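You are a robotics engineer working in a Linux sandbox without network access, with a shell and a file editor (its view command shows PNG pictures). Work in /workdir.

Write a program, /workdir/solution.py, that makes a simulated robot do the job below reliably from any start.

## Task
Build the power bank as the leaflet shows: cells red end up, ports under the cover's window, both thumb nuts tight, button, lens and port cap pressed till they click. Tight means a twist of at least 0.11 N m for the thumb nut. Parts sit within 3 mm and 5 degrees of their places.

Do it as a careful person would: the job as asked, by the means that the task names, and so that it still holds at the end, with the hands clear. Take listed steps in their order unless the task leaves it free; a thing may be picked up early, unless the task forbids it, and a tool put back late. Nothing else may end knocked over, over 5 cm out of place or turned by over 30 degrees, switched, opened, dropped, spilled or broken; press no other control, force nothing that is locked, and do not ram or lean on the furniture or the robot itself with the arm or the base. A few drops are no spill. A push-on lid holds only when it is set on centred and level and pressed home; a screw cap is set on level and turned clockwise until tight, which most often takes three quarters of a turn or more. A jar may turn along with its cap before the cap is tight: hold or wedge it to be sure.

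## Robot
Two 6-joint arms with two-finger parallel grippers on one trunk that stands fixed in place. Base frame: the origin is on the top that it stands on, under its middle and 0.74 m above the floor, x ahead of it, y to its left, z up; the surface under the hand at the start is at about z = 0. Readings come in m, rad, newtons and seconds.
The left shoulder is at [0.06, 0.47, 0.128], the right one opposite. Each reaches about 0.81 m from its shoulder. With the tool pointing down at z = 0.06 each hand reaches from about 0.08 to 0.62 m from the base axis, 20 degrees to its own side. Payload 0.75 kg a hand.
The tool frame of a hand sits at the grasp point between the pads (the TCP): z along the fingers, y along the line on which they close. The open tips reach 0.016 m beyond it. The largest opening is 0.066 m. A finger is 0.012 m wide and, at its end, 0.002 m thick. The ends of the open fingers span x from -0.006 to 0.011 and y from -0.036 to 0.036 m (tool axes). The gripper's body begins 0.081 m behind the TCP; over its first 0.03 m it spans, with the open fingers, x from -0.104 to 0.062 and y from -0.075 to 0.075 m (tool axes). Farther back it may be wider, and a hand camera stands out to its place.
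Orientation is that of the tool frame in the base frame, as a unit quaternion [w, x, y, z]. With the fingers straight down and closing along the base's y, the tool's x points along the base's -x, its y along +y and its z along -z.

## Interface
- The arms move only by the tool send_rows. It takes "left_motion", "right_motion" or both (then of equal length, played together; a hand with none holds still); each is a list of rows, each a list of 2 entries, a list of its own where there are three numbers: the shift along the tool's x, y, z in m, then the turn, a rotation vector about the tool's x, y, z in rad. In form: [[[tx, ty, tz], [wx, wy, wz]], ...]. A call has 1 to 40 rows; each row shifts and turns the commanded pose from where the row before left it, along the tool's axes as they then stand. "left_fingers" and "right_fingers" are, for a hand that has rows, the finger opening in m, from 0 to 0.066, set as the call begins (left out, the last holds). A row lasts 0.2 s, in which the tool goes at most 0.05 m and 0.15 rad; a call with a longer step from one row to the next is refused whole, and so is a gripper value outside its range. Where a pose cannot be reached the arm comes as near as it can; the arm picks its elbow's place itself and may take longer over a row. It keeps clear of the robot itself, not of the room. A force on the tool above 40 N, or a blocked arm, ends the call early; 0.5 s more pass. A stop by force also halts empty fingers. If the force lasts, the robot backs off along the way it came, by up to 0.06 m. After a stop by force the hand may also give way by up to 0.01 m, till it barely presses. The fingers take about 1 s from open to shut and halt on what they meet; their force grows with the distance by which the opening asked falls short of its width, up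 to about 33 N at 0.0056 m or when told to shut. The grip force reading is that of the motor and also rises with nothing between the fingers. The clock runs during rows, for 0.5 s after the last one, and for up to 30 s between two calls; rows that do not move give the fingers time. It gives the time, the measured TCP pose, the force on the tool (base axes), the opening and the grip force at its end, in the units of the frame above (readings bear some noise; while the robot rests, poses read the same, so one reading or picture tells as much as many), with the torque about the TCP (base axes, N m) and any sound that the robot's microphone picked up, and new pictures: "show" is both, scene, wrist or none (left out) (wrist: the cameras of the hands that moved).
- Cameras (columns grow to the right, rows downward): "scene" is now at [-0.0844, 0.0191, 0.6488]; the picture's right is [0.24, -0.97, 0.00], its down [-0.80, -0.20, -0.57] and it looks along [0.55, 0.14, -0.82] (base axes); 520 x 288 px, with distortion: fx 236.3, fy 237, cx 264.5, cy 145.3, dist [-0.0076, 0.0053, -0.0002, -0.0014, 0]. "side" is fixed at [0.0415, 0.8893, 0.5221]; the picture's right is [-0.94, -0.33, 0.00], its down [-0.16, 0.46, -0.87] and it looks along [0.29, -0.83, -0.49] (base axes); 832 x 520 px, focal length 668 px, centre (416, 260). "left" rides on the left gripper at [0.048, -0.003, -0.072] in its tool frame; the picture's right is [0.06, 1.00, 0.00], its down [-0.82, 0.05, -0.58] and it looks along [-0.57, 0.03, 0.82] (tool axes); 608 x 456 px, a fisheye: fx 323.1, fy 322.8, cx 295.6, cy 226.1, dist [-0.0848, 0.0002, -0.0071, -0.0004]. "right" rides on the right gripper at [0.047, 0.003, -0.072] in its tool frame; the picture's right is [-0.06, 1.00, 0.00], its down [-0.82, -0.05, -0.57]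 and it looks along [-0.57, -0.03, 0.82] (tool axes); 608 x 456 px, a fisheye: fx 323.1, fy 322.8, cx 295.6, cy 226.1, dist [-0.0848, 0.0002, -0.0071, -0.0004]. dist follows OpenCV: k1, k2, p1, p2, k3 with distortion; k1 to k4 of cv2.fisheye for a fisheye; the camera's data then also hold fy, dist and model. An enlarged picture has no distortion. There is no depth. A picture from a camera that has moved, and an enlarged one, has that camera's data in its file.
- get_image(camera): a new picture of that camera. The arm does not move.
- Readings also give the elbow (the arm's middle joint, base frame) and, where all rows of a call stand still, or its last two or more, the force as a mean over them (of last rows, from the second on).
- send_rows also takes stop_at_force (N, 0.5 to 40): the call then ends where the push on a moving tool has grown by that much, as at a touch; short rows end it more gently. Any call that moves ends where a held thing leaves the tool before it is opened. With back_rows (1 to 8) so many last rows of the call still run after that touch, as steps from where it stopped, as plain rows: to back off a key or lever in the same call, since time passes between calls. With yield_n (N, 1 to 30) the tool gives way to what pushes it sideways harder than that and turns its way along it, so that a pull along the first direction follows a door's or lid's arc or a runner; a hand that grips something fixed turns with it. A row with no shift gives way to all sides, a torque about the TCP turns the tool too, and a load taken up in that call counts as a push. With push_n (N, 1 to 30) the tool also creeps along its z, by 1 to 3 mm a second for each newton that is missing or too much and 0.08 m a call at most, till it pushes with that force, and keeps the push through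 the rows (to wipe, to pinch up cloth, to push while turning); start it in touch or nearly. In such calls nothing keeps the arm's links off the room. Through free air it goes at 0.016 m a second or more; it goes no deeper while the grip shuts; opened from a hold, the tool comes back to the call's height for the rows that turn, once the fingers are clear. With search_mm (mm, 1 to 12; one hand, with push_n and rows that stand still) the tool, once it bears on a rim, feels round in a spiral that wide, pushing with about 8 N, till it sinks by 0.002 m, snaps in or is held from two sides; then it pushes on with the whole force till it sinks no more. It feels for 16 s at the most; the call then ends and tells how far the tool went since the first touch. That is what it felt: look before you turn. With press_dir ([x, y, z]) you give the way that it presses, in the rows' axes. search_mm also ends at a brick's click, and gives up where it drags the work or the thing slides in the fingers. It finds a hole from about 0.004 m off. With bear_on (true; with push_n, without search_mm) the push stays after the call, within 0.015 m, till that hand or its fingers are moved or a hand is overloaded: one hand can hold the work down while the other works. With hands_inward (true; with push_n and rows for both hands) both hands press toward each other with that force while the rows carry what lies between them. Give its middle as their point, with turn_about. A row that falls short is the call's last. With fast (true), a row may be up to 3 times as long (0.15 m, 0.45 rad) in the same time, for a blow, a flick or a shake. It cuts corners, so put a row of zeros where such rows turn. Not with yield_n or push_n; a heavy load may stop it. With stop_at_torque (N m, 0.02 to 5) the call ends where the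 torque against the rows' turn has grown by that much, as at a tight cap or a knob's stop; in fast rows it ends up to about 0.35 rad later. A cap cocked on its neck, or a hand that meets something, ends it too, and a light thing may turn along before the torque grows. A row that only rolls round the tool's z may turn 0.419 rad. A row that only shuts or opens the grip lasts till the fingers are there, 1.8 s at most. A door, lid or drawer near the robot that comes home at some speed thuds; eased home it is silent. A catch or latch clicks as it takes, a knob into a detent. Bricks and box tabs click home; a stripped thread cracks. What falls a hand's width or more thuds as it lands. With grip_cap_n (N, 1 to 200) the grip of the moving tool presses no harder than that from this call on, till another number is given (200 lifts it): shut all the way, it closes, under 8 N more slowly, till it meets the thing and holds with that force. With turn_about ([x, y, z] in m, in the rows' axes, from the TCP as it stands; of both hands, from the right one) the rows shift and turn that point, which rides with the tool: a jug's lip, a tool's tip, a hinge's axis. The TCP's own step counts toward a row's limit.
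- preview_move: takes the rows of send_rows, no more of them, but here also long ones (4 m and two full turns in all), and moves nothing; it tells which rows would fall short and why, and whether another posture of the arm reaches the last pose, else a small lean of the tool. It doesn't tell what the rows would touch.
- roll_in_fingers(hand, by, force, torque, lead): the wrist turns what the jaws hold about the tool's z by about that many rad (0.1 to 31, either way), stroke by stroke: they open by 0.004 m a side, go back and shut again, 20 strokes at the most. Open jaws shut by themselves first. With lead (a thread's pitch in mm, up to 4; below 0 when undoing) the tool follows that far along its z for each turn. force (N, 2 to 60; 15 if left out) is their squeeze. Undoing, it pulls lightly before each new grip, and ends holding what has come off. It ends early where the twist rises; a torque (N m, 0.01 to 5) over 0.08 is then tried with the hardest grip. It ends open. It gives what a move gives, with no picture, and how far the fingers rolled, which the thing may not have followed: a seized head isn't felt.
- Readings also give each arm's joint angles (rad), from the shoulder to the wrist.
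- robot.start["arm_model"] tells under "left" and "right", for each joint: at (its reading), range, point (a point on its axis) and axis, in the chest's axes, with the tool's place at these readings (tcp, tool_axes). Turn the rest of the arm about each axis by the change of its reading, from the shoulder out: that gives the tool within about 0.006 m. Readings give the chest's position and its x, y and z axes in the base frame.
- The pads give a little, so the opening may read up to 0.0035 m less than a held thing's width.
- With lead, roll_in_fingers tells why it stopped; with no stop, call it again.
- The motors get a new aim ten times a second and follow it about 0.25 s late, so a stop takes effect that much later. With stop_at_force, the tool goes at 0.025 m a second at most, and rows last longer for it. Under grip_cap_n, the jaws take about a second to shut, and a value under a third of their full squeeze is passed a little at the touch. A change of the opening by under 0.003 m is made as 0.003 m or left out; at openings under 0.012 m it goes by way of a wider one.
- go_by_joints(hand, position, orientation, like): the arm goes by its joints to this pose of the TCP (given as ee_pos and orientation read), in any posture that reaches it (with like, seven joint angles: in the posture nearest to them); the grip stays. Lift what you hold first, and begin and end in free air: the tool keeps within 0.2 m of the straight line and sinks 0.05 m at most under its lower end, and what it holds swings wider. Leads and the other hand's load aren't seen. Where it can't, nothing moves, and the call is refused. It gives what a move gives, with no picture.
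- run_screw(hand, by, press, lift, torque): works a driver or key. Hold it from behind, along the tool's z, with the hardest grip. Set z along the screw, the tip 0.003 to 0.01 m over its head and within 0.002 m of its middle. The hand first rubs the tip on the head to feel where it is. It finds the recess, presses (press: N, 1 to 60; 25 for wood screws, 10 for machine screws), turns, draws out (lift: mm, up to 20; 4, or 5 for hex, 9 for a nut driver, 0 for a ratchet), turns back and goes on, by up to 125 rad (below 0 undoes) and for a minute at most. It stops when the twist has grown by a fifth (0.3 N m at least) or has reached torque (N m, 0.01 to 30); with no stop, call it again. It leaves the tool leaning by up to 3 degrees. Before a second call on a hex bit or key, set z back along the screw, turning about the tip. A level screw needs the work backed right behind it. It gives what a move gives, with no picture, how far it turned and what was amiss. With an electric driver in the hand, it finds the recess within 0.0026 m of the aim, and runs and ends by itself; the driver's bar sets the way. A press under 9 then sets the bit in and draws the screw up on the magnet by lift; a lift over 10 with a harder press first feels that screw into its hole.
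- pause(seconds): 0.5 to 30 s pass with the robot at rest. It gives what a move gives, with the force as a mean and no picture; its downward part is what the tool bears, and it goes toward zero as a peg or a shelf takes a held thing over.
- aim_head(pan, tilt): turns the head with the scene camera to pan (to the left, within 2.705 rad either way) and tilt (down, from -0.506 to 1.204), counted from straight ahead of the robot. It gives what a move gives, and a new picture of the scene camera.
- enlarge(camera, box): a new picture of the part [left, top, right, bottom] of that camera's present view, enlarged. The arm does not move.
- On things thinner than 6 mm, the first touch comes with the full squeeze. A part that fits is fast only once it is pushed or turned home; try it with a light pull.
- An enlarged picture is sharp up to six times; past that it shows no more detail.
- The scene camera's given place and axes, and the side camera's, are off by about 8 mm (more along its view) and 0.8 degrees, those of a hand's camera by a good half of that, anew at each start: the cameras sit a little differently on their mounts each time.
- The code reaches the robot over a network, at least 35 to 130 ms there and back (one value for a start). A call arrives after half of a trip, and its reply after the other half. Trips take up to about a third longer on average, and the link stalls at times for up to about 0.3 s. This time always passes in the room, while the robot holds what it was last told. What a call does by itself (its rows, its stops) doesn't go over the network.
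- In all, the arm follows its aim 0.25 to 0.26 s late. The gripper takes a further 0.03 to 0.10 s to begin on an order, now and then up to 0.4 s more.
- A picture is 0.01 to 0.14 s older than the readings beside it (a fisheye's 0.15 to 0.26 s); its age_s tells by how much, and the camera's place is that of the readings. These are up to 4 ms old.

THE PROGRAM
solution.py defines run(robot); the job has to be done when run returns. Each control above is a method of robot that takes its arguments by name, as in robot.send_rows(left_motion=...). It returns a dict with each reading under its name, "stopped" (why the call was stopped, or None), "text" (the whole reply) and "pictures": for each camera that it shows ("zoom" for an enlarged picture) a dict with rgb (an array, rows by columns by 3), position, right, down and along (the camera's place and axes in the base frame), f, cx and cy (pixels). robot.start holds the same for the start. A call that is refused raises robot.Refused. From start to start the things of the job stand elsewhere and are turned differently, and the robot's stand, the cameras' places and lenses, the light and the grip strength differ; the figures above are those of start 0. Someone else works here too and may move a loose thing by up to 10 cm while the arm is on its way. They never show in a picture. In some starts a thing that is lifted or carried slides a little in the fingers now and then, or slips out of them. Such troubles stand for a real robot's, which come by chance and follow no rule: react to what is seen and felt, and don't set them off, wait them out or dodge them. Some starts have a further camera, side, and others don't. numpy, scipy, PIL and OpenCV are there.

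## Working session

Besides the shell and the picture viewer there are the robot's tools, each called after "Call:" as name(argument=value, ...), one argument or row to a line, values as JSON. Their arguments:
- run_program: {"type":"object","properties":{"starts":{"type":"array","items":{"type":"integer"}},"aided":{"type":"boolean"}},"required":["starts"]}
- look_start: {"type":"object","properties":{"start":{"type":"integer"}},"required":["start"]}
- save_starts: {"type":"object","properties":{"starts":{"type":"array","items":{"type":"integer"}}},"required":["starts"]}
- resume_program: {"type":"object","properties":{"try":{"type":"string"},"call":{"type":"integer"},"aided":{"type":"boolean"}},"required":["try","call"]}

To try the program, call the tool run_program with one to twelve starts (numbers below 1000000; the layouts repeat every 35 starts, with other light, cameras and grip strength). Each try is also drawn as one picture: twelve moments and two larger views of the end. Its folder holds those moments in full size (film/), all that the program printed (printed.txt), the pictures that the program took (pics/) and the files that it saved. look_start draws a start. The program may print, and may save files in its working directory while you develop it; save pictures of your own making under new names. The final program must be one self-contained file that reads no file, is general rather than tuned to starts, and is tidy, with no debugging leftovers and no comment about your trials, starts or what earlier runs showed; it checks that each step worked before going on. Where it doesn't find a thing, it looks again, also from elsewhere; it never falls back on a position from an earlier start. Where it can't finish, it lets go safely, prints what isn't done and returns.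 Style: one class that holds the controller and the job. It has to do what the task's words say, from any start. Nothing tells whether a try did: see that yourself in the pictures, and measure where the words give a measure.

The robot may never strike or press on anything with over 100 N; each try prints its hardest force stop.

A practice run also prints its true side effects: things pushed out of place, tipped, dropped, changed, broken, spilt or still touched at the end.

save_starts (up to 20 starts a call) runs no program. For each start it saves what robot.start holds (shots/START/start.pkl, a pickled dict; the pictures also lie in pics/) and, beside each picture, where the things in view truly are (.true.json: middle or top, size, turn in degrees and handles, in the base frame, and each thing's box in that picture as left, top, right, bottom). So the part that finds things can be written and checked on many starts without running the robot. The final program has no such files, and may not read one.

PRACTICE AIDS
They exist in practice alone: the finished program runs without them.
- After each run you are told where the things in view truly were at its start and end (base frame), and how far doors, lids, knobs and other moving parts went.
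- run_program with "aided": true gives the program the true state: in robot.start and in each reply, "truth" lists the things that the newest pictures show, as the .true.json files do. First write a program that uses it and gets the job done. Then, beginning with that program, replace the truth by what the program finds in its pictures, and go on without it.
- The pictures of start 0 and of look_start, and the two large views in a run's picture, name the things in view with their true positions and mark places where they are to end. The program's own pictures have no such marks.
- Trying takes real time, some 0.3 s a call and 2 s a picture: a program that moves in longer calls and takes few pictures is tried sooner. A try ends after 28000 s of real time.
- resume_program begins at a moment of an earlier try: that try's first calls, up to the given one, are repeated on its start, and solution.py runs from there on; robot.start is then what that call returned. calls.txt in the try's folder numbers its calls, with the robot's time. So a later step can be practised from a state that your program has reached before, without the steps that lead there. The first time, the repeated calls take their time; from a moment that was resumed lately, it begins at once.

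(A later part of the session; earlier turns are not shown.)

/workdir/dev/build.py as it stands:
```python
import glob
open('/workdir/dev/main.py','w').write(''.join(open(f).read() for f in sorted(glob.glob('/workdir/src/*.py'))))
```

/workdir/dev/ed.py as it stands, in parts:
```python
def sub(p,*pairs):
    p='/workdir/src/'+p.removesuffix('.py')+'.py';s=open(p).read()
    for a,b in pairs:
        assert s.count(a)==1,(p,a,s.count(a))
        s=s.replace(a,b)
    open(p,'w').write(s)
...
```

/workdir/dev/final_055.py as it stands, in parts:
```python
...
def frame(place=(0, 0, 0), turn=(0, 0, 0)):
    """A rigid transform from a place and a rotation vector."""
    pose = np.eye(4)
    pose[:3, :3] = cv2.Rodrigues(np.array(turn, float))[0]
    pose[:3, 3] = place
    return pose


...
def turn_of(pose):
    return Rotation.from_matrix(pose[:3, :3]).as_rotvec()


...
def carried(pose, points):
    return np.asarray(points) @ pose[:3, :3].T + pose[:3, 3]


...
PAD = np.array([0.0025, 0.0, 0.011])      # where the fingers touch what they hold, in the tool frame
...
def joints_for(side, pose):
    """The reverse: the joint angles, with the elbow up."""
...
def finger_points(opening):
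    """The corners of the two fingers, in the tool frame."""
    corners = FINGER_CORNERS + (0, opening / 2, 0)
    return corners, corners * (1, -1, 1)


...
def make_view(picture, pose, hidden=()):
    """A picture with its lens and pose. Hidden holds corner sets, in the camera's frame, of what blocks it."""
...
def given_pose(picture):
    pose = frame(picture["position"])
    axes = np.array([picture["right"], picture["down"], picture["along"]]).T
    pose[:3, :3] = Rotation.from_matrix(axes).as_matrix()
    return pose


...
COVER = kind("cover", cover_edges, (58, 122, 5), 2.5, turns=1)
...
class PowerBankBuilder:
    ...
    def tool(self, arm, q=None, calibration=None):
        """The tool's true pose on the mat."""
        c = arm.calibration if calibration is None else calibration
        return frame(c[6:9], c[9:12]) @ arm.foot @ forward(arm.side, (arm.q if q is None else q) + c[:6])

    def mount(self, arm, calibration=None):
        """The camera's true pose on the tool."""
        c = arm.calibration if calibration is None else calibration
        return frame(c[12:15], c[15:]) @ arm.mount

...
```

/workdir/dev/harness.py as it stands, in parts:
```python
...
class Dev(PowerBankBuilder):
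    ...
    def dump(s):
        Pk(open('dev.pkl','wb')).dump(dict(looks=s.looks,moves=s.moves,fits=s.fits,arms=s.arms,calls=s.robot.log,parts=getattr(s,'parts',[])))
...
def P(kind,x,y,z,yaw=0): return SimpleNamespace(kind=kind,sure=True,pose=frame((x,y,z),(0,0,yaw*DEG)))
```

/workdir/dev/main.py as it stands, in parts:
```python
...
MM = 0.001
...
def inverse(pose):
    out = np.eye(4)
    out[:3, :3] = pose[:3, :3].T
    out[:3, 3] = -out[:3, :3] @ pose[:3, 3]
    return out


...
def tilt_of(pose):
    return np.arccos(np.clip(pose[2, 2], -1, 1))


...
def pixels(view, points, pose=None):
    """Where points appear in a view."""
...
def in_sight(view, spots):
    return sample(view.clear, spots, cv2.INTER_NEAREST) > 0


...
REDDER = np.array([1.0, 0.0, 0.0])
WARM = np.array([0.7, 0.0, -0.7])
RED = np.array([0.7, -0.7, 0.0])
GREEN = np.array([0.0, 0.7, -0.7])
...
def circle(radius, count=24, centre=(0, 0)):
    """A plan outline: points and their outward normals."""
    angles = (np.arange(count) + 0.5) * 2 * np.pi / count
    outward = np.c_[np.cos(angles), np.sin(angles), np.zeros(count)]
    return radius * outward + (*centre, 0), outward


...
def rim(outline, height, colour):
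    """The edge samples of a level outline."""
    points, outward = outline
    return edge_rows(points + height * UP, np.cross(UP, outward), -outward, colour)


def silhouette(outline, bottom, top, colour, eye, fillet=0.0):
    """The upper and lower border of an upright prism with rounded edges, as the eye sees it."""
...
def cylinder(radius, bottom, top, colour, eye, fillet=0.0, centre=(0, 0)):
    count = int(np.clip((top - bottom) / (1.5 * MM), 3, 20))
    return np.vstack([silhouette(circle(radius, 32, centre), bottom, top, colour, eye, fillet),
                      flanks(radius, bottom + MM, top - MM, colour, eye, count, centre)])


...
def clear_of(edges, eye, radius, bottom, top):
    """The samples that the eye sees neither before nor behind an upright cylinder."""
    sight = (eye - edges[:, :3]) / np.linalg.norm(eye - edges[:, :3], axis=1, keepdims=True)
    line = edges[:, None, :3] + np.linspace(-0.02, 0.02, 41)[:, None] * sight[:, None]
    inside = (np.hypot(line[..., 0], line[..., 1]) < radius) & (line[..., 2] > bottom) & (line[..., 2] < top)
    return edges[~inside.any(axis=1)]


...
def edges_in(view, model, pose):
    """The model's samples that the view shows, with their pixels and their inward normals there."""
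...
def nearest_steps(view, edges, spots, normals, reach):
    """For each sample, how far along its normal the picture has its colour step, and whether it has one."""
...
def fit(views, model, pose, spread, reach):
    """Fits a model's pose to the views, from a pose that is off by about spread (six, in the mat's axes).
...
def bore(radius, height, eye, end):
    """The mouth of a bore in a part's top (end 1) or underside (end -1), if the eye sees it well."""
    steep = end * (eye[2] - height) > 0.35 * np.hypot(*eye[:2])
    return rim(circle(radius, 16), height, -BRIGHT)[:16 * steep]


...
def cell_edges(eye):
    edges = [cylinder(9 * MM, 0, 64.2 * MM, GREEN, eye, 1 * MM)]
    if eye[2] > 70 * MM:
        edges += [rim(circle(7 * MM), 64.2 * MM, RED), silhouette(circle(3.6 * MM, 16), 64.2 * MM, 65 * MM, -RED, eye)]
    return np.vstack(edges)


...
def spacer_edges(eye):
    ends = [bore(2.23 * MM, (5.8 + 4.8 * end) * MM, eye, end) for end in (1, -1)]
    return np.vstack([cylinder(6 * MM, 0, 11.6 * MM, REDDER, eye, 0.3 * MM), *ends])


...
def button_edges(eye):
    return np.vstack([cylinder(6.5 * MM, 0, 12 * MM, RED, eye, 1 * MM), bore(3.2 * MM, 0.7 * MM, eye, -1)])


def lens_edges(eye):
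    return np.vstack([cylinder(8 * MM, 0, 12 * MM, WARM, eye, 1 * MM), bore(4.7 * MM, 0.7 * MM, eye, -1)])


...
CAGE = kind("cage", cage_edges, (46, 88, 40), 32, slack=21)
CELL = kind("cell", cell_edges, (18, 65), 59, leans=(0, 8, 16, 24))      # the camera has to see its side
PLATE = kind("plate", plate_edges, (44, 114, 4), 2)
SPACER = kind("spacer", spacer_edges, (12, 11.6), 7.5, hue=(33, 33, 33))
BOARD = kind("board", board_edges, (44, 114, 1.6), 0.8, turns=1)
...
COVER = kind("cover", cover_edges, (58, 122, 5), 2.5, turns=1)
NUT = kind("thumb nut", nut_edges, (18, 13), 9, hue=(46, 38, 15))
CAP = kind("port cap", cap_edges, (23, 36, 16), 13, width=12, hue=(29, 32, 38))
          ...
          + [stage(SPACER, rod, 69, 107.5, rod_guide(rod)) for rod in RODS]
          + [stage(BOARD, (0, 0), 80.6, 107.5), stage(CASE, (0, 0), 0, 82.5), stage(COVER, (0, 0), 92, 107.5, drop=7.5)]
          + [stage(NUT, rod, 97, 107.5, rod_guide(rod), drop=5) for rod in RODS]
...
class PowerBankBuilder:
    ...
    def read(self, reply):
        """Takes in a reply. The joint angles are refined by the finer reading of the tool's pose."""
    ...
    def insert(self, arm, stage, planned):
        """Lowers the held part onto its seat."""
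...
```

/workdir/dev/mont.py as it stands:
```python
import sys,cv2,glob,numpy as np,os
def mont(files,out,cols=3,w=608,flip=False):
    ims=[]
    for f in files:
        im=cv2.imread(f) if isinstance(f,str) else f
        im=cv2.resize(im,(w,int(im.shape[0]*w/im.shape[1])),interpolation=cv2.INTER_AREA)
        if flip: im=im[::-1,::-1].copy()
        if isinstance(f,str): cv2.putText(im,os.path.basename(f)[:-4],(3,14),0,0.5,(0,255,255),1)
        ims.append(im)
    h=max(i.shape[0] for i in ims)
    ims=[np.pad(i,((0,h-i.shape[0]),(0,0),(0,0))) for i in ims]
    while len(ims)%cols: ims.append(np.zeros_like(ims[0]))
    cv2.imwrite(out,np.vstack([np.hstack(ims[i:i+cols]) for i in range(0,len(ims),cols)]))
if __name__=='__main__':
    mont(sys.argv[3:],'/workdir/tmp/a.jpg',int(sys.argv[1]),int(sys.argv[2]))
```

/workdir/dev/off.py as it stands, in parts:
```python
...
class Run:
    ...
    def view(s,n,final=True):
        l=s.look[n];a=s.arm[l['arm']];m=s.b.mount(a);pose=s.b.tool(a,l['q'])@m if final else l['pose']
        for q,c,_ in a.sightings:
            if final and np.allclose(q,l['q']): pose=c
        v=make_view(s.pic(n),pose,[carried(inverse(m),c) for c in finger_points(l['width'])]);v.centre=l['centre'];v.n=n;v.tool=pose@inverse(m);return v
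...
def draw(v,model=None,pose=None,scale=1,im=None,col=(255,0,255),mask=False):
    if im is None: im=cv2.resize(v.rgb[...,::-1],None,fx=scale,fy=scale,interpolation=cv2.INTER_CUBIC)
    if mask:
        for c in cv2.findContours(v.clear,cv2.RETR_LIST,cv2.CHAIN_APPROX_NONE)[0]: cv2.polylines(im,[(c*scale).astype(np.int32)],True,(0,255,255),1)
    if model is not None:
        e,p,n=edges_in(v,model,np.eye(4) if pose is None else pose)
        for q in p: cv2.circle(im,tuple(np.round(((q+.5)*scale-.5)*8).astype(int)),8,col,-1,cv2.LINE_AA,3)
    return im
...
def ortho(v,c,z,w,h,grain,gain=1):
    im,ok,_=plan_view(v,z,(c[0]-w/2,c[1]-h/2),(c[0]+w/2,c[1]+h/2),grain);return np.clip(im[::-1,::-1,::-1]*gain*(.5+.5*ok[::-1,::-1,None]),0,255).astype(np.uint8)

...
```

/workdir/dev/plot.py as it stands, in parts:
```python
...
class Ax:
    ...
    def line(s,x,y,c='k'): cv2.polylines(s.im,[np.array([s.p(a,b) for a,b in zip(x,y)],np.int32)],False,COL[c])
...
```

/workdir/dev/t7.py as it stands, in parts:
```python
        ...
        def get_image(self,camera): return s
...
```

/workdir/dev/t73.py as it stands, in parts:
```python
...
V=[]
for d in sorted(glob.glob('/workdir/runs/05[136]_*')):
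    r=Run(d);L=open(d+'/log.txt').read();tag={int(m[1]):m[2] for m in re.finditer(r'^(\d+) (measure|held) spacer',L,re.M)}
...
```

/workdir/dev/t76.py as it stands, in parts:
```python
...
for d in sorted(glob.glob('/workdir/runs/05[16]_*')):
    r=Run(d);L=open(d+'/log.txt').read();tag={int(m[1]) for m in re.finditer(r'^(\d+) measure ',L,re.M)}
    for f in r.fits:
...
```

```bash
cd /workdir/dev; cat > t77.py <<'E'
from off import *
import re
from scipy.optimize import minimize
name=sys.argv[1];V=[]
for d in sorted(glob.glob('/workdir/runs/05[136]_*')):
    r=Run(d);L=open(d+'/log.txt').read();tag={int(m[1]) for m in re.finditer(r'^(\d+) measure ',L,re.M)}
    fs=[f for f in r.fits if f[0] in tag and f[1]==name and tilt_of(f[2])<.1]
    for f in fs[len(V)%3::3] if name=='cell' else fs[:1]:
        v=r.view(f[0],False);del v.rgb;V.append((v,f[2]))
V=V[:36]
def cell(p):
    R,H,fil,rr,hr,rn,hn=np.array(p)*MM
    def m(eye):
        e=[cylinder(R,0,H,GREEN,eye,fil)]
        if eye[2]>70*MM: e+=[rim(circle(rr),hr,RED),silhouette(circle(rn,16),hr,hn,-RED,eye)]
        return np.vstack(e)
    return m
def nut(p):
    R,H,lo,fil,rn,rb,hb=np.array(p)*MM
    return lambda eye:np.vstack([clear_of(cylinder(R,lo,H,WARM,eye,fil),eye,5.5*MM,0,3*MM),clear_of(cylinder(rn,0,3*MM,WARM,eye,.2*MM),eye,9*MM,3*MM,13*MM),bore(rb,hb,eye,1)])
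def knob(col):
    def f(p):
        R,H,fil=np.array(p)*MM
        return lambda eye:cylinder(R,0,H,col,eye,fil)
    return f
make,p0={'cell':(cell,(9,64.2,1,7,64.2,3.6,65)),'thumb nut':(nut,(8.9,13,3,.3,5.5,2.28,13)),'button':(knob(RED),(6.5,12,1)),'lens':(knob(WARM),(8,12,1))}[name]
p=np.array(p0,float);P=[q for v,q in V]
for it in range(7):
    m=make(p);A=[];b=[];zs=[];rs=[]
    for i,(v,_) in enumerate(V):
        P[i]=pose=fit([v],m,P[i],(.004,.004,.01,.004,.004,.08),.3*MM).pose
        e,sp,nr=edges_in(v,m,pose);cam=inverse(pose)@v.pose;miss,ok=nearest_steps(v,e,sp,nr,4.)
        full=m(cam[:3,3]);idx=KDTree(full[:,:3]).query(e[:,:3])[1]
        J=[]
        for k in range(len(p)):
            f2=make(p+1e-3*np.eye(len(p))[k])(cam[:3,3])
            J.append(((pixels(v,f2[idx,:3],cam)-sp)*nr).sum(1)/1e-3 if len(f2)==len(full) else 0*miss)
        for k in range(3): J.append(((pixels(v,e[:,:3]+1e-6*np.eye(3)[k],cam)-sp)*nr).sum(1)/1e-3)
        J=np.array(J).T;w=ok/np.sqrt(1+(miss/.7)**2)/.5
        z=1000*pose[2,3];z-=8*(z>4);zs.append(z);rs.append(np.minimum(abs(miss[ok]),2).mean())
        J=np.vstack([J*w[:,None],np.eye(len(p)+3)[-1]/.15]);y=np.r_[miss*w,-z/.15]
        Q=np.linalg.qr(J[:,-3:])[0];A.append(J[:,:-3]-Q@(Q.T@J[:,:-3]));b.append(y-Q@(Q.T@y))
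    A=np.vstack(A+[np.eye(len(p))*8]);b=np.concatenate(b+[(p0-p)*8]);print(p,'z %.2f sd %.2f res %.2f'%(np.median(zs),np.std(zs),np.mean(rs)),len(V));p=p+np.linalg.lstsq(A,b,rcond=None)[0]
ims=[]
for (v,_),pose in list(zip(V,P))[:12:3]:
    v.rgb=v.smooth.astype(np.uint8);ims.append(cv2.convertScaleAbs(draw(v,m,pose,scale=2),alpha=1.4))
mont(ims,'/workdir/tmp/%s.jpg'%name[-3:],2,800)
E
for k in cell "thumb nut" button lens; do echo $k; python3 t77.py "$k"; done
```

```text
cell
[ 9.  64.2  1.   7.  64.2  3.6 65. ] z 1.56 sd 0.42 res 0.92 36
[ 9.12 64.44  0.82  6.98 64.42  3.6  65.28] z 0.05 sd 0.25 res 0.51 36
[ 9.14 64.46  0.88  6.97 64.42  3.61 65.2 ] z 0.00 sd 0.22 res 0.47 36
[ 9.15 64.45  0.92  6.97 64.4   3.62 65.14] z -0.02 sd 0.22 res 0.46 36
[ 9.15 64.44  0.96  6.97 64.37  3.64 65.09] z -0.02 sd 0.22 res 0.46 36
[ 9.16 64.42  0.99  6.97 64.35  3.65 65.05] z -0.01 sd 0.22 res 0.45 36
[ 9.16 64.42  1.01  6.97 64.34  3.66 65.01] z -0.02 sd 0.22 res 0.44 36
thumb nut
[ 8.9  13.    3.    0.3   5.5   2.28 13.  ] z 0.34 sd 1.51 res nan 25
[ 8.98 13.16  3.16  0.32  5.5   2.29 13.19] z 0.00 sd 1.54 res nan 25
[ 9.02 13.13  3.19  0.33  5.5   2.29 13.2 ] z 0.13 sd 1.54 res nan 25
[ 9.05 13.15  3.19  0.41  5.5   2.28 13.21] z 0.79 sd 1.36 res nan 25
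[ 9.1  13.07  3.14  0.44  5.5   2.28 13.15] z 0.54 sd 1.28 res nan 25
[ 9.13 13.01  3.11  0.47  5.5   2.28 13.1 ] z 0.58 sd 1.17 res nan 25
[ 9.15 12.92  3.07  0.48  5.5   2.28 13.03] z 0.41 sd 1.15 res nan 25
button
[ 6.5 12.   1. ] z -0.48 sd 0.36 res nan 25
[ 6.46 12.09  1.05] z 0.06 sd 0.29 res nan 25
[ 6.45 12.13  1.07] z 0.06 sd 0.29 res nan 25
[ 6.45 12.14  1.08] z 0.07 sd 0.30 res nan 25
[ 6.45 12.15  1.09] z 0.07 sd 0.30 res nan 25
[ 6.45 12.16  1.1 ] z 0.08 sd 0.31 res nan 25
[ 6.45 12.17  1.11] z 0.08 sd 0.31 res nan 25
lens
[ 8. 12.  1.] z -0.43 sd 0.26 res 0.46 25
[ 7.95 12.14  1.02] z -0.05 sd 0.22 res 0.39 25
[ 7.94 12.18  1.02] z -0.04 sd 0.21 res 0.39 25
[ 7.94 12.18  1.02] z -0.05 sd 0.22 res 0.39 25
[ 7.94 12.18  1.02] z -0.05 sd 0.22 res 0.38 25
[ 7.94 12.18  1.02] z -0.06 sd 0.22 res 0.38 25
[ 7.94 12.18  1.02] z -0.07 sd 0.22 res 0.39 25/workdir/dev/t77.py:40: RuntimeWarning: Mean of empty slice.
  z=1000*pose[2,3];z-=8*(z>4);zs.append(z);rs.append(np.minimum(abs(miss[ok]),2).mean())
numpy/_core/_methods.py:144: RuntimeWarning: invalid value encountered in scalar divide
  ret = ret.dtype.type(ret / rcount)
/workdir/dev/t77.py:40: RuntimeWarning: Mean of empty slice.
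  z=1000*pose[2,3];z-=8*(z>4);zs.append(z);rs.append(np.minimum(abs(miss[ok]),2).mean())
numpy/_core/_methods.py:144: RuntimeWarning: invalid value encountered in scalar divide
  ret = ret.dtype.type(ret / rcount)
```

```bash
cd /workdir; cat dev/ed.py; python3 - <<'E'
import sys;sys.path.insert(0,'dev')
from ed import *
sub('b_kit',
("""    edges = [cylinder(9 * MM, 0, 64.2 * MM, GREEN, eye, 1 * MM)]
    if eye[2] > 70 * MM:
        edges += [rim(circle(7 * MM), 64.2 * MM, RED), silhouette(circle(3.6 * MM, 16), 64.2 * MM, 65 * MM, -RED, eye)]""",
"""    top = 64.4 * MM
    edges = [cylinder(9.15 * MM, 0, top, GREEN, eye, 1 * MM)]
    if eye[2] > 70 * MM:
        edges += [rim(circle(7 * MM), top, RED), silhouette(circle(3.65 * MM, 16), top, 65 * MM, -RED, eye)]"""),
("(5.8 + 4.8 * end) * MM","(6 + 5 * end) * MM"),
("cylinder(6 * MM, 0, 11.6 * MM, REDDER, eye, 0.3 * MM)","cylinder(6.03 * MM, 0, 12.05 * MM, REDDER, eye, 0.55 * MM)"),
("cylinder(6.5 * MM, 0, 12 * MM, RED, eye, 1 * MM)","cylinder(6.45 * MM, 0, 12.15 * MM, RED, eye, 1.1 * MM)"),
("cylinder(8 * MM, 0, 12 * MM, WARM, eye, 1 * MM)","cylinder(7.95 * MM, 0, 12.15 * MM, WARM, eye, 1 * MM)"),
("(18, 65), 59","(18.3, 65), 59"),("(12, 11.6), 7.5","(12, 12), 7.5"),("(0, 0), 80.6, 107.5","(0, 0), 81, 107.5"))
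E
cat > solution.py <<'E'
import numpy as np
def show(robot,tag):
    r=robot.get_image(camera='left')
    t=r['truth']; t=t['things'] if isinstance(t,dict) else t
    print(tag,[(x['name'],x['centre'],x['yaw'],x.get('tilt')) for x in t if x['name'] in('top cover','orange case')])
def rd(r): print({k:r[k] for k in('left_ee_pos','left_orientation','left_grip_width','left_ft_force','left_joint angles')})
def run(robot):
    rd(robot.pause(seconds=.5));show(robot,'now')
    try: robot.enlarge(camera='side',box=[200,150,500,400])
    except Exception as e: print(e)
    robot.get_image(camera='scene')
E
sed -n 586,597p runs/055_start7024/calls.txt
```

```text
def sub(p,*pairs):
    p='/workdir/src/'+p.removesuffix('.py')+'.py';s=open(p).read()
    for a,b in pairs:
        assert s.count(a)==1,(p,a,s.count(a))
        s=s.replace(a,b)
    open(p,'w').write(s)
def cut(p,a,b,new):
    p='/workdir/src/'+p.removesuffix('.py')+'.py';s=open(p).read();i=s.index(a);j=s.index(b,i+1) if b else len(s);open(p,'w').write(s[:i]+new+s[j:])
586 825.6 s get_image
587 825.7 s enlarge
588 826.9 s send_rows
589 828.7 s send_rows
590 830.5 s send_rows
591 832.4 s send_rows
592 834.0 s send_rows
593 835.4 s send_rows
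594 836.8 s send_rows
595 838.4 s send_rows
596 839.1 s go_by_joints
597 842.5 s send_rows
```

Call:
resume_program(
  try="055_start7024",
  call=592,
  aided=true,
)

```text
start 7024: the program ran to its end; ended at 835 s after 4 calls; force stops 0; side effects: bank top is still touched; picture: runs/058_start7024/film.png
truly, at the start (base frame, m): cell cage middle [0.438, 0.358, 0.028], turned 69.0 degrees; cell middle [0.218, 0.534, 0.041], turned 138.0 degrees; cell middle [0.248, 0.49, 0.041], turned -90.0 degrees; cell middle [0.248, 0.44, 0.041], turned -90.0 degrees; cell middle [0.248, 0.39, 0.041], turned -90.0 degrees; cell middle [0.3, 0.54, 0.041], turned -90.0 degrees; cell middle [0.3, 0.49, 0.041], turned -90.0 degrees; cell middle [0.3, 0.44, 0.041], turned -90.0 degrees; cell middle [0.33, 0.395, 0.041], turned 142.0 degrees; contact plate middle [0.251, 0.11, 0.022], turned -90.0 degrees; spacer middle [0.325, 0.032, 0.014], turned 36.0 degrees; spacer middle [0.32, -0.023, 0.014], turned -133.0 degrees; charger board middle [0.331, 0.11, 0.026], turned -90.0 degrees; orange case middle [0.413, 0.505, 0.054], turned -90.0 degrees; top cover middle [0.418, 0.11, 0.026], turned -90.0 degrees; thumb nut middle [0.272, -0.049, 0.008], turned 15.0 degrees
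truly, at the end (base frame, m): cell cage middle [0.316, 0.269, 0.036], turned 91.0 degrees; cell middle [0.304, 0.3, 0.048], turned -32.0 degrees; cell middle [0.304, 0.278, 0.048], turned -131.0 degrees; cell middle [0.327, 0.237, 0.048], turned 164.0 degrees; cell middle [0.325, 0.301, 0.048], turned -116.0 degrees; cell middle [0.326, 0.28, 0.048], turned 170.0 degrees; cell middle [0.306, 0.237, 0.048], turned -128.0 degrees; cell middle [0.326, 0.259, 0.048], turned -167.0 degrees; cell middle [0.305, 0.258, 0.048], turned 101.0 degrees; contact plate middle [0.315, 0.269, 0.083], turned -88.0 degrees; spacer middle [0.314, 0.321, 0.091], turned 38.0 degrees; spacer middle [0.317, 0.217, 0.091], turned -149.0 degrees; charger board middle [0.315, 0.269, 0.103], turned -89.0 degrees; orange case middle [0.315, 0.269, 0.062], turned 92.0 degrees; top cover middle [0.408, 0.104, 0.038], turned -89.0 degrees; thumb nut middle [0.272, -0.052, 0.009], turned 11.0 degrees
{'left_ee_pos': [0.4072, 0.0953, 0.031], 'left_orientation': [0.011, 0.708, 0.706, 0.001], 'left_grip_width': 0.0062, 'left_ft_force': [-13.8, 4.9, 4.4], 'left_joint angles': [0.824, 0.632, 0.0, 1.293, -0.003, 1.194, -0.749]}
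now [('orange case', [0.315, 0.269, 0.062], 92.0, 0), ('top cover', [0.408, 0.104, 0.038], -89.0, 83)]
```

Call:
resume_program(
  try="055_start7024",
  call=591,
  aided=true,
)

```text
start 7024: the program ran to its end; ended at 834 s after 4 calls; force stops 0; side effects: bank top is still touched; picture: runs/059_start7024/film.png
truly, at the start (base frame, m): cell cage middle [0.438, 0.358, 0.028], turned 69.0 degrees; cell middle [0.218, 0.534, 0.041], turned 138.0 degrees; cell middle [0.248, 0.49, 0.041], turned -90.0 degrees; cell middle [0.248, 0.44, 0.041], turned -90.0 degrees; cell middle [0.248, 0.39, 0.041], turned -90.0 degrees; cell middle [0.3, 0.54, 0.041], turned -90.0 degrees; cell middle [0.3, 0.49, 0.041], turned -90.0 degrees; cell middle [0.3, 0.44, 0.041], turned -90.0 degrees; cell middle [0.33, 0.395, 0.041], turned 142.0 degrees; contact plate middle [0.251, 0.11, 0.022], turned -90.0 degrees; spacer middle [0.325, 0.032, 0.014], turned 36.0 degrees; spacer middle [0.32, -0.023, 0.014], turned -133.0 degrees; charger board middle [0.331, 0.11, 0.026], turned -90.0 degrees; orange case middle [0.413, 0.505, 0.054], turned -90.0 degrees; top cover middle [0.418, 0.11, 0.026], turned -90.0 degrees; thumb nut middle [0.272, -0.049, 0.008], turned 15.0 degrees
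truly, at the end (base frame, m): cell cage middle [0.308, 0.27, 0.036], turned 90.0 degrees; cell middle [0.297, 0.302, 0.048], turned -33.0 degrees; cell middle [0.297, 0.28, 0.048], turned -132.0 degrees; cell middle [0.319, 0.239, 0.048], turned 163.0 degrees; cell middle [0.319, 0.302, 0.048], turned -117.0 degrees; cell middle [0.319, 0.281, 0.048], turned 169.0 degrees; cell middle [0.298, 0.238, 0.048], turned -129.0 degrees; cell middle [0.319, 0.26, 0.048], turned -168.0 degrees; cell middle [0.297, 0.26, 0.048], turned 100.0 degrees; contact plate middle [0.307, 0.271, 0.083], turned -89.0 degrees; spacer middle [0.308, 0.322, 0.091], turned 37.0 degrees; spacer middle [0.309, 0.218, 0.091], turned -149.0 degrees; charger board middle [0.308, 0.271, 0.103], turned -89.0 degrees; orange case middle [0.308, 0.271, 0.062], turned 91.0 degrees; top cover middle [0.406, 0.111, 0.031], turned -91.0 degrees; thumb nut middle [0.272, -0.049, 0.008], turned 15.0 degrees
{'left_ee_pos': [0.418, 0.1027, 0.0316], 'left_orientation': [0.017, 0.703, 0.711, 0.008], 'left_grip_width': 0.0638, 'left_ft_force': [-12.1, 11.9, -0.2], 'left_joint angles': [0.805, 0.63, 0.0, 1.293, -0.019, 1.185, -0.747]}
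now [('orange case', [0.308, 0.271, 0.062], 91.0, 0), ('top cover', [0.406, 0.111, 0.031], -91.0, 39)]
```

```bash
cd /workdir; cp dev/final_055.py solution.py; python3 dev/build.py; grep -n -A12 "PLAN left cover" runs/056_start7024/log.txt | cut -c1-170; cd dev; cat > t78.py <<'E'
from off import *
r=Run('056_start7024');b=r.b;a=r.arm['left']
q=np.array([0.805, 0.63,1.293, -0.019, 1.185, -0.747]);T=b.tool(a,q);print('pad',1000*carried(T,PAD),T[:3,:3].round(3))
print('widths',sorted({round(l['width'],4) for l in r.looks if l['width']>.06}))
d='/workdir/runs/055_start7024/pics/'
m0=a.mount
for f in('638_left','639_zoom'):
    p=json.load(open(d+f+'.json'));p['rgb']=cv2.imread(d+f+'.png')[...,::-1].copy()
    if f=='638_left':
        q=joints_for(1,given_pose(p)@inverse(m0));print(q);T=b.tool(a,q);print('pad',1000*carried(T,PAD))
    v=make_view(p,T@b.mount(a),[carried(inverse(b.mount(a)),c) for c in finger_points(.066)])
    if f!='638_left': v.centre+=.5*v.focal/323
    pose=frame((.418,.01,.02)) if f=='638_left' else g.pose
    g=fit([v],COVER.edges,pose,(0.004, 0.004, 0.0003, 0.004, 0.004, 0.08),3*MM if f=='638_left' else MM);print(1000*g.pose[:3,3],1000*turn_of(g.pose),g.share)
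cv2.imwrite('/workdir/tmp/a.jpg',draw(v,COVER.edges,g.pose,scale=2,mask=True))
E
python3 t78.py; grep -h -A8 "PLAN left cover" ../runs/05[136]_*/log.txt | grep "at grip" | cut -c1-70
```

```text
387:697 PLAN left cover fit 4.9 alpha 0 [418.15  10.01  19.68] [307.29 170.62 115.57] tilts 0 0
388-701 measure cover [ 0.23  0.13  0.51 -6.75 -2.11  3.6 ] 0.85 0.99
389-703    nudge [0. 0. 0. 0. 0. 0.] [-0.9   0.06 -5.03 -2.   -2.27  2.19]
390-703 line 0 [ 2.19 -1.31  0.01] 1.7
391-704    nudge [ 0.    0.    0.    3.31 11.69  0.  ] [-0.15 -0.46  2.18  1.96  8.15 -0.28]
392-704 line 1 [0.39 0.09 0.01] 1.3
393-705    nudge [ 0.   38.19  0.    0.    0.    0.  ] [-0.58 40.79  3.14  2.94 -0.77 -4.04]
394-705 at grip [ 0.62 -0.44  2.13 11.46  6.12  0.58]
395-706 shut 0.0568 [ 0.61 -0.25  2.29 11.4   6.2  -3.64]
396-711 held cover [  0.24   0.05  -0.07  -1.1  -13.59  -1.98] 1.0 from plan [  0.24  -0.62   2.21  -1.15 -13.6   -1.85]
397-713    nudge [0. 0. 0. 0. 0. 0.] [-4.54 -0.24  0.33  1.94  1.61 -0.78]
398-713 line 0 [-0.53  1.17  0.15] -1.4
399-714    nudge [ 0.   -0.    0.    2.84 -5.43 -3.29] [-0.4   0.57 -0.95  0.62 -5.89  0.74]
pad [419.55   9.88  21.12] [[-0.01  1.    0.  ]
 [ 1.    0.01 -0.01]
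 [-0.01  0.   -1.  ]]
widths [0.0637, 0.0638, 0.0653, 0.0654, 0.0655, 0.0656, 0.0658, 0.0659, 0.066]
[ 0.81  0.59  1.26 -0.02  1.27 -0.74]
pad [416.78  11.24  51.02]
[417.6   11.39  20.23] [-0.83 -3.62  0.56] 0.8698224852071006
[417.56  11.1   19.96] [-1.57 -4.73  0.49] 0.9948453608247423
589 at grip [ 1.24  0.69  2.29 10.44  4.35 -6.09]
665 at grip [  0.28   0.4   -0.11  -6.42 -10.58  -5.84]
594 at grip [0.9  0.05 1.88 0.89 7.33 0.3 ]
605 at grip [ -1.69   0.69  -0.39 -12.71  -8.25   5.76]
738 at grip [ -0.49  -0.01  -0.74 -10.53   6.15   6.86]
629 at grip [-0.55  1.11  0.35 -5.02 -4.96 -4.16]
581 at grip [ -2.54   1.6   -4.05 -10.36 -12.97  -0.07]
720 at grip [ 1.06 -1.13  0.48  1.94  4.19  1.03]
652 at grip [-0.19  0.31  0.75  4.42 -5.08 -6.84]
607 at grip [-0.06 -0.26  2.01 -1.08 -0.73 -0.06]
645 at grip [ 0.29 -0.06  2.42 -3.97 -9.37 -2.84]
642 at grip [ -1.     0.21  -1.01 -11.4   -7.95   1.55]
605 at grip [-1.13 -0.26  0.85  0.21  1.25  0.16]
688 at grip [-1.46  1.32 -3.74 -7.94 -5.68  1.99]
612 at grip [-0.94  0.03 -1.42 -4.95 -5.51 -0.97]
588 at grip [ 0.87 -0.01  2.24  5.91 13.08 -1.06]
705 at grip [ 0.62 -0.44  2.13 11.46  6.12  0.58]
962 at grip [-0.85  0.31 -0.09 -9.66 -5.36  0.19]
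708 at grip [ 0.91  0.22  2.08  2.68  3.43 -4.24]
668 at grip [-1.02  0.92 -1.58 -4.83 -5.1   2.7 ]
```

```bash
cd /workdir/dev; cat >> off.py <<'E'

class Final:
    """A final-file run's pictures, with the calibration of a dev run on the same start."""
    def __init__(s,d,dev):
        s.r=Run(dev);s.b=s.r.b;s.d=d='/workdir/runs/'+d
        s.calls={int(l.split()[0]):l.split()[-1] for l in open(d+'/calls.txt')}
        ns=[n for n,c in s.calls.items() if c in('get_image','enlarge','aim_head')]
        fs=sorted(glob.glob(d+'/pics/*.png'),key=lambda f:int(os.path.basename(f).split('_')[0]));s.files=dict(zip(ns[::-1],fs[::-1]))
    def pic(s,n):
        f=s.files[n];p=json.load(open(f[:-4]+'.json'));p['rgb']=cv2.imread(f)[...,::-1].copy();return p
    def view(s,n,width=.066):
        w=max(k for k in s.files if k<=n and s.calls[k]=='get_image');a=s.r.arm[s.files[w][:-4].split('_')[-1]];m=s.b.mount(a)
        q=joints_for(a.side,given_pose(s.pic(w))@inverse(a.mount))
        v=make_view(s.pic(n),s.b.tool(a,q)@m,[carried(inverse(m),c) for c in finger_points(width)]);v.n=n
        if n!=w: v.centre+=.5*v.focal/323
        return v
    def wides(s,a,b): return [s.view(n) for n in sorted(s.files) if a<=n<=b and s.calls[n]=='get_image' and s.calls.get(n+1)!='enlarge']
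E
cat > t79.py <<'E'
from off import *
ims=[]
for st,c,a,b in((123457,(.42,-.15),-90,0),(7029,(.48,.22),-90,0),(7025,(.37,.17),-90,0),(7028,(.44,.22),-90,0)):
    f=Final(f'055_start{st}',f'056_start{st}');N=max(f.calls);vs=f.wides(N-170,N)[-26:]
    print(st,[v.n for v in vs],[(n,(1000*f.view(n).pose[:3,3]).round()) for n in sorted(f.files) if n>N-170 and f.calls[n]=='enlarge'][-4:])
    pickle.dump([v.n for v in vs],open(f'/workdir/tmp/w{st}.pkl','wb'))
    p=np.array([*c,.01]);best=sorted(vs,key=lambda v:np.linalg.norm(v.pose[:3,3]-p)+(not in_sight(v,pixels(v,p[None]))[0]))[:3]
    for v in best:
        q=pixels(v,p);im=cv2.getRectSubPix(v.rgb[...,::-1].copy(),(200,200),tuple(q));im=cv2.resize(im,(500,500),interpolation=cv2.INTER_CUBIC);cv2.putText(im,f'{st} {v.n}',(3,20),0,.7,(0,255,255),2);ims.append(cv2.convertScaleAbs(im,alpha=1.3))
mont(ims,'/workdir/tmp/a.jpg',3,460)
E
python3 t79.py
```

```text
123457 [1093, 1096, 1099, 1102, 1105, 1108, 1111, 1114, 1117, 1121, 1124, 1127, 1131, 1134, 1137, 1140, 1143, 1146, 1149, 1152, 1155, 1158, 1162, 1165, 1169, 1172] []
7029 [856, 859, 862, 865, 868, 871, 874, 877, 880, 884, 887, 890, 894, 897, 900, 903, 906, 909, 912, 915, 918, 921, 925, 928, 931, 934] []
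7025 [853, 856, 859, 862, 865, 868, 871, 874, 877, 881, 884, 887, 891, 894, 897, 900, 903, 906, 909, 912, 915, 918, 922, 925, 928, 931] [(935, array([338., -92., 149.])), (939, array([ 208., -183.,  151.])), (943, array([ 494., -116.,  148.])), (947, array([ 289., -157.,  150.]))]
7028 [395, 398, 401, 404, 407, 410, 413, 416, 419, 423, 426, 429, 433, 436, 439, 442, 445, 448, 451, 454, 457, 460, 464, 467, 471, 474] []
```

View /workdir/tmp/a.jpg

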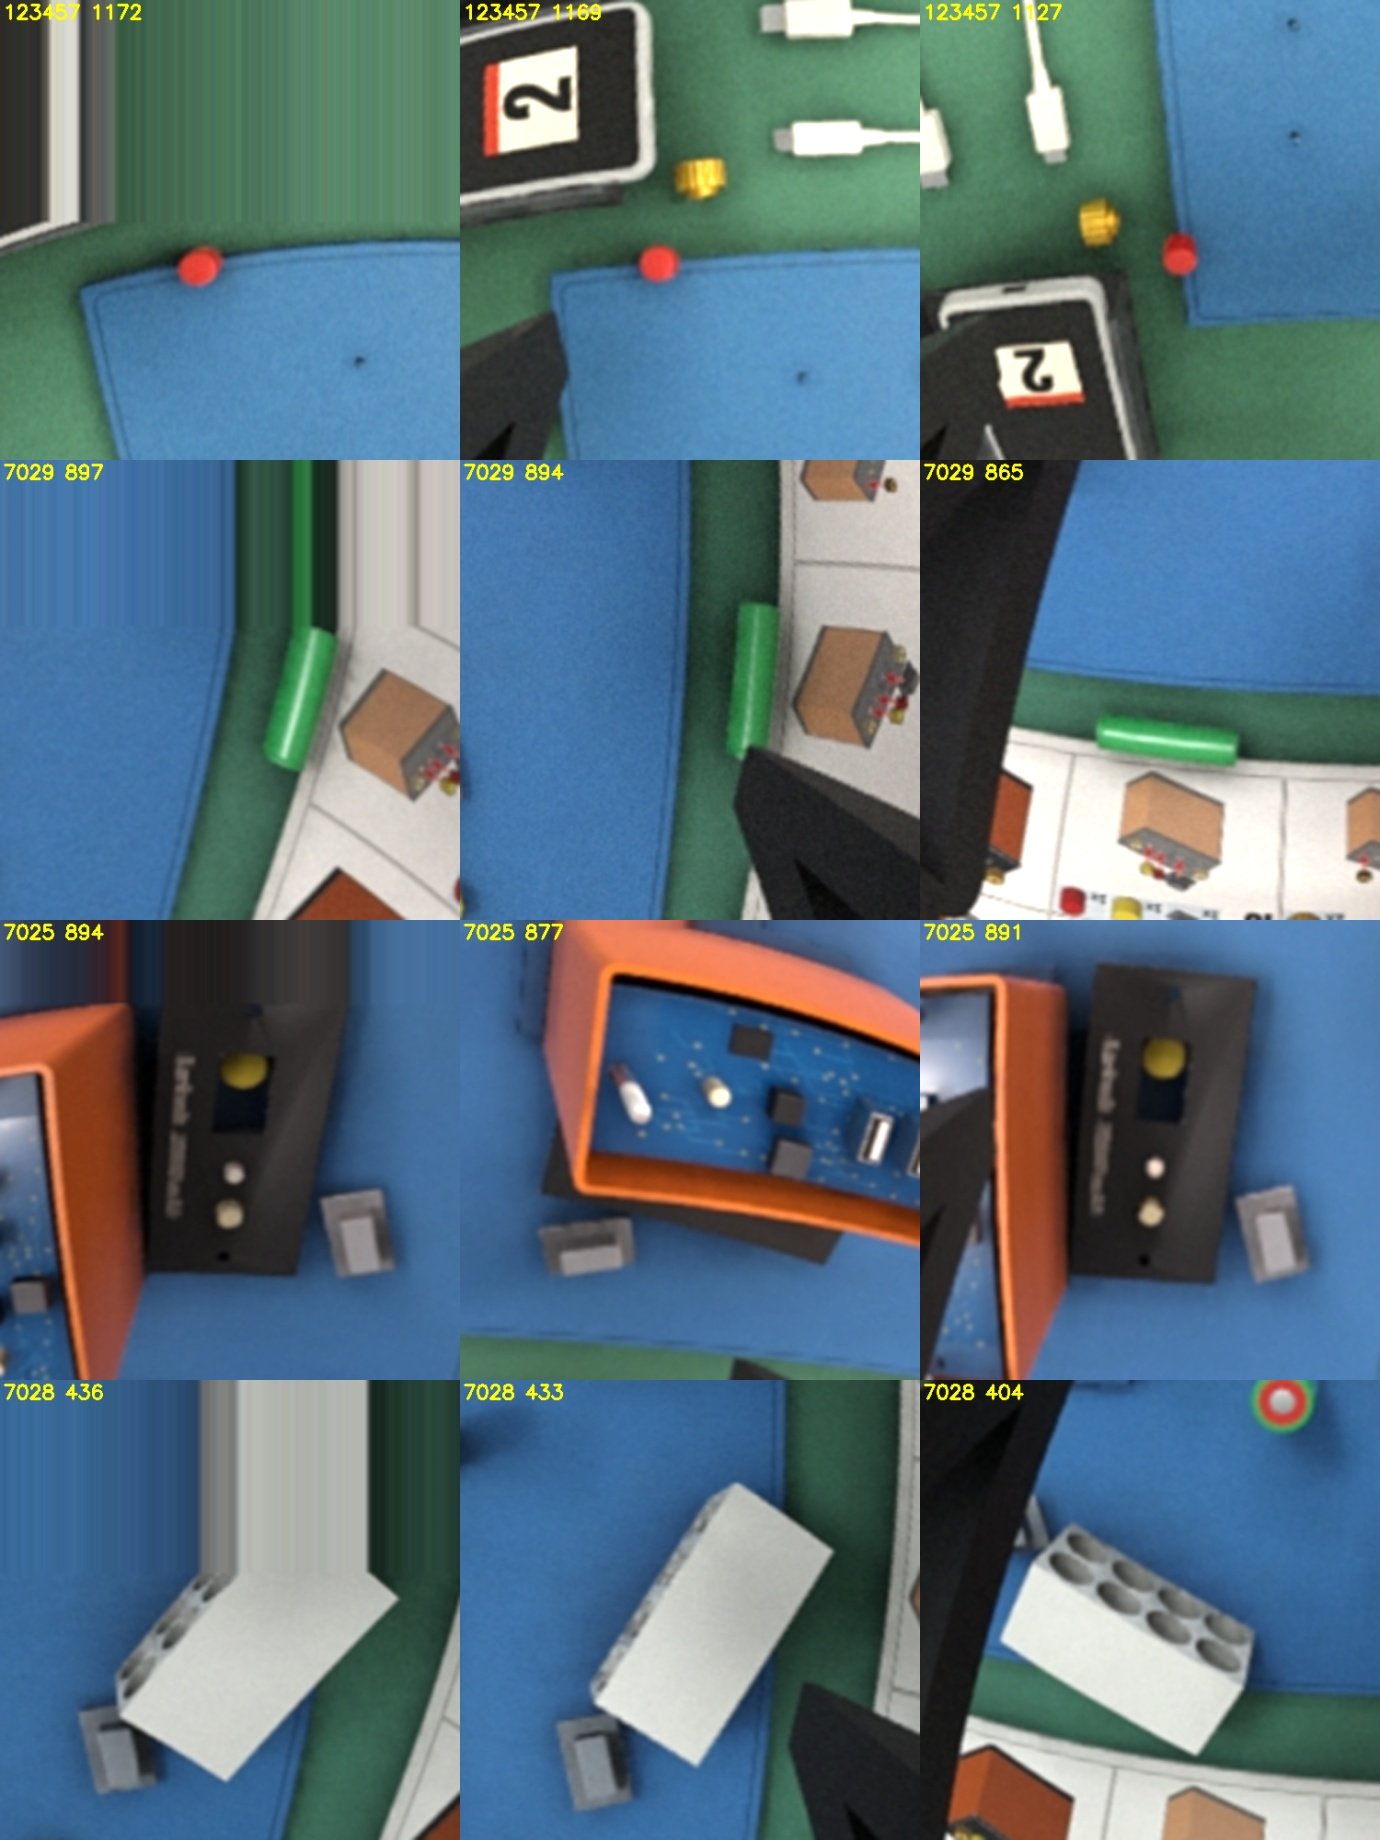

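```bash
cd /workdir/dev; cat > t80.py <<'E'
from off import *
ims=[];jms=[]
for d in sorted(glob.glob('/workdir/runs/053_*'))[:12]:
    r=Run(d);ls=[l['n'] for l in r.looks if l['box'] is None][18:30];vs=[r.view(n) for n in ls]
    im=ortho(vs,(.42,-.19),.012,.3,.16,.0006,1.3)
    for x in(.3,.35,.4,.43,.45,.5): cv2.line(im,(0,int((.57-x)/.0006)),(8+300*(x==.43),int((.57-x)/.0006)),(0,255,255))
    cv2.line(im,(int((-.11+.166)/.0006),0),(int((-.11+.166)/.0006),500),(0,255,255));cv2.putText(im,d[-3:],(3,20),0,.7,(0,0,255),2);ims.append(im)
    im=ortho(vs,(.5,.2),0,.09,.8,.0006,1.3)
    for x in(.495,.515): cv2.line(im,(0,int((.545-x)/.0006)),(1400,int((.545-x)/.0006)),(0,255,255))
    for y in(0,.1,.2,.3,.4,.5): cv2.line(im,(int((.6-y)/.0006),130),(int((.6-y)/.0006),150),(0,255,255))
    jms.append(im)
mont(ims,'/workdir/tmp/a.jpg',6,266);mont(jms[:9],'/workdir/tmp/b.jpg',1,1333)
E
python3 t80.py
```

```text
Traceback (most recent call last):
  File "/workdir/dev/t80.py", line 5, in <module>
    im=ortho(vs,(.42,-.19),.012,.3,.16,.0006,1.3)
  File "/workdir/dev/off.py", line 34, in ortho
    im,ok,_=plan_view(v,z,(c[0]-w/2,c[1]-h/2),(c[0]+w/2,c[1]+h/2),grain);return np.clip(im[::-1,::-1,::-1]*gain*(.5+.5*ok[::-1,::-1,None]),0,255).astype(np.uint8)
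            ~~~~~~~~~^^^^^^^^^^^^^^^^^^^^^^^^^^^^^^^^^^^^^^^^^^^^^^^^^^^
  File "/workdir/dev/off.py", line 32, in plan_view
    p=grid(lo,hi,g,z);return (*mosaic([v],p),p)
                               ~~~~~~^^^^^^^
  File "/workdir/dev/main.py", line 424, in mosaic
    spots, ray = pixels(view, places), view.pose[:3, 3] - places
                 ~~~~~~^^^^^^^^^^^^^^
  File "/workdir/dev/main.py", line 199, in pixels
    local = carried(inverse(view.pose if pose is None else pose), points)
                            ^^^^^^^^^
AttributeError: 'list' object has no attribute 'pose'
```

```bash
cd /workdir/dev; sed -i 's/return (\*mosaic(\[v\],p),p)/return (*mosaic(v if isinstance(v,list) else [v],p),p)/' off.py; python3 t80.py; python3 -c "
import cv2,numpy as np
a=cv2.imread('/workdir/tmp/a.jpg');b=cv2.imread('/workdir/tmp/b.jpg');b=np.pad(b,((0,0),(0,a.shape[1]-b.shape[1]),(0,0)));cv2.imwrite('/workdir/tmp/a.jpg',np.vstack([a,b[:900]]))"
```

```text
(no output)
```

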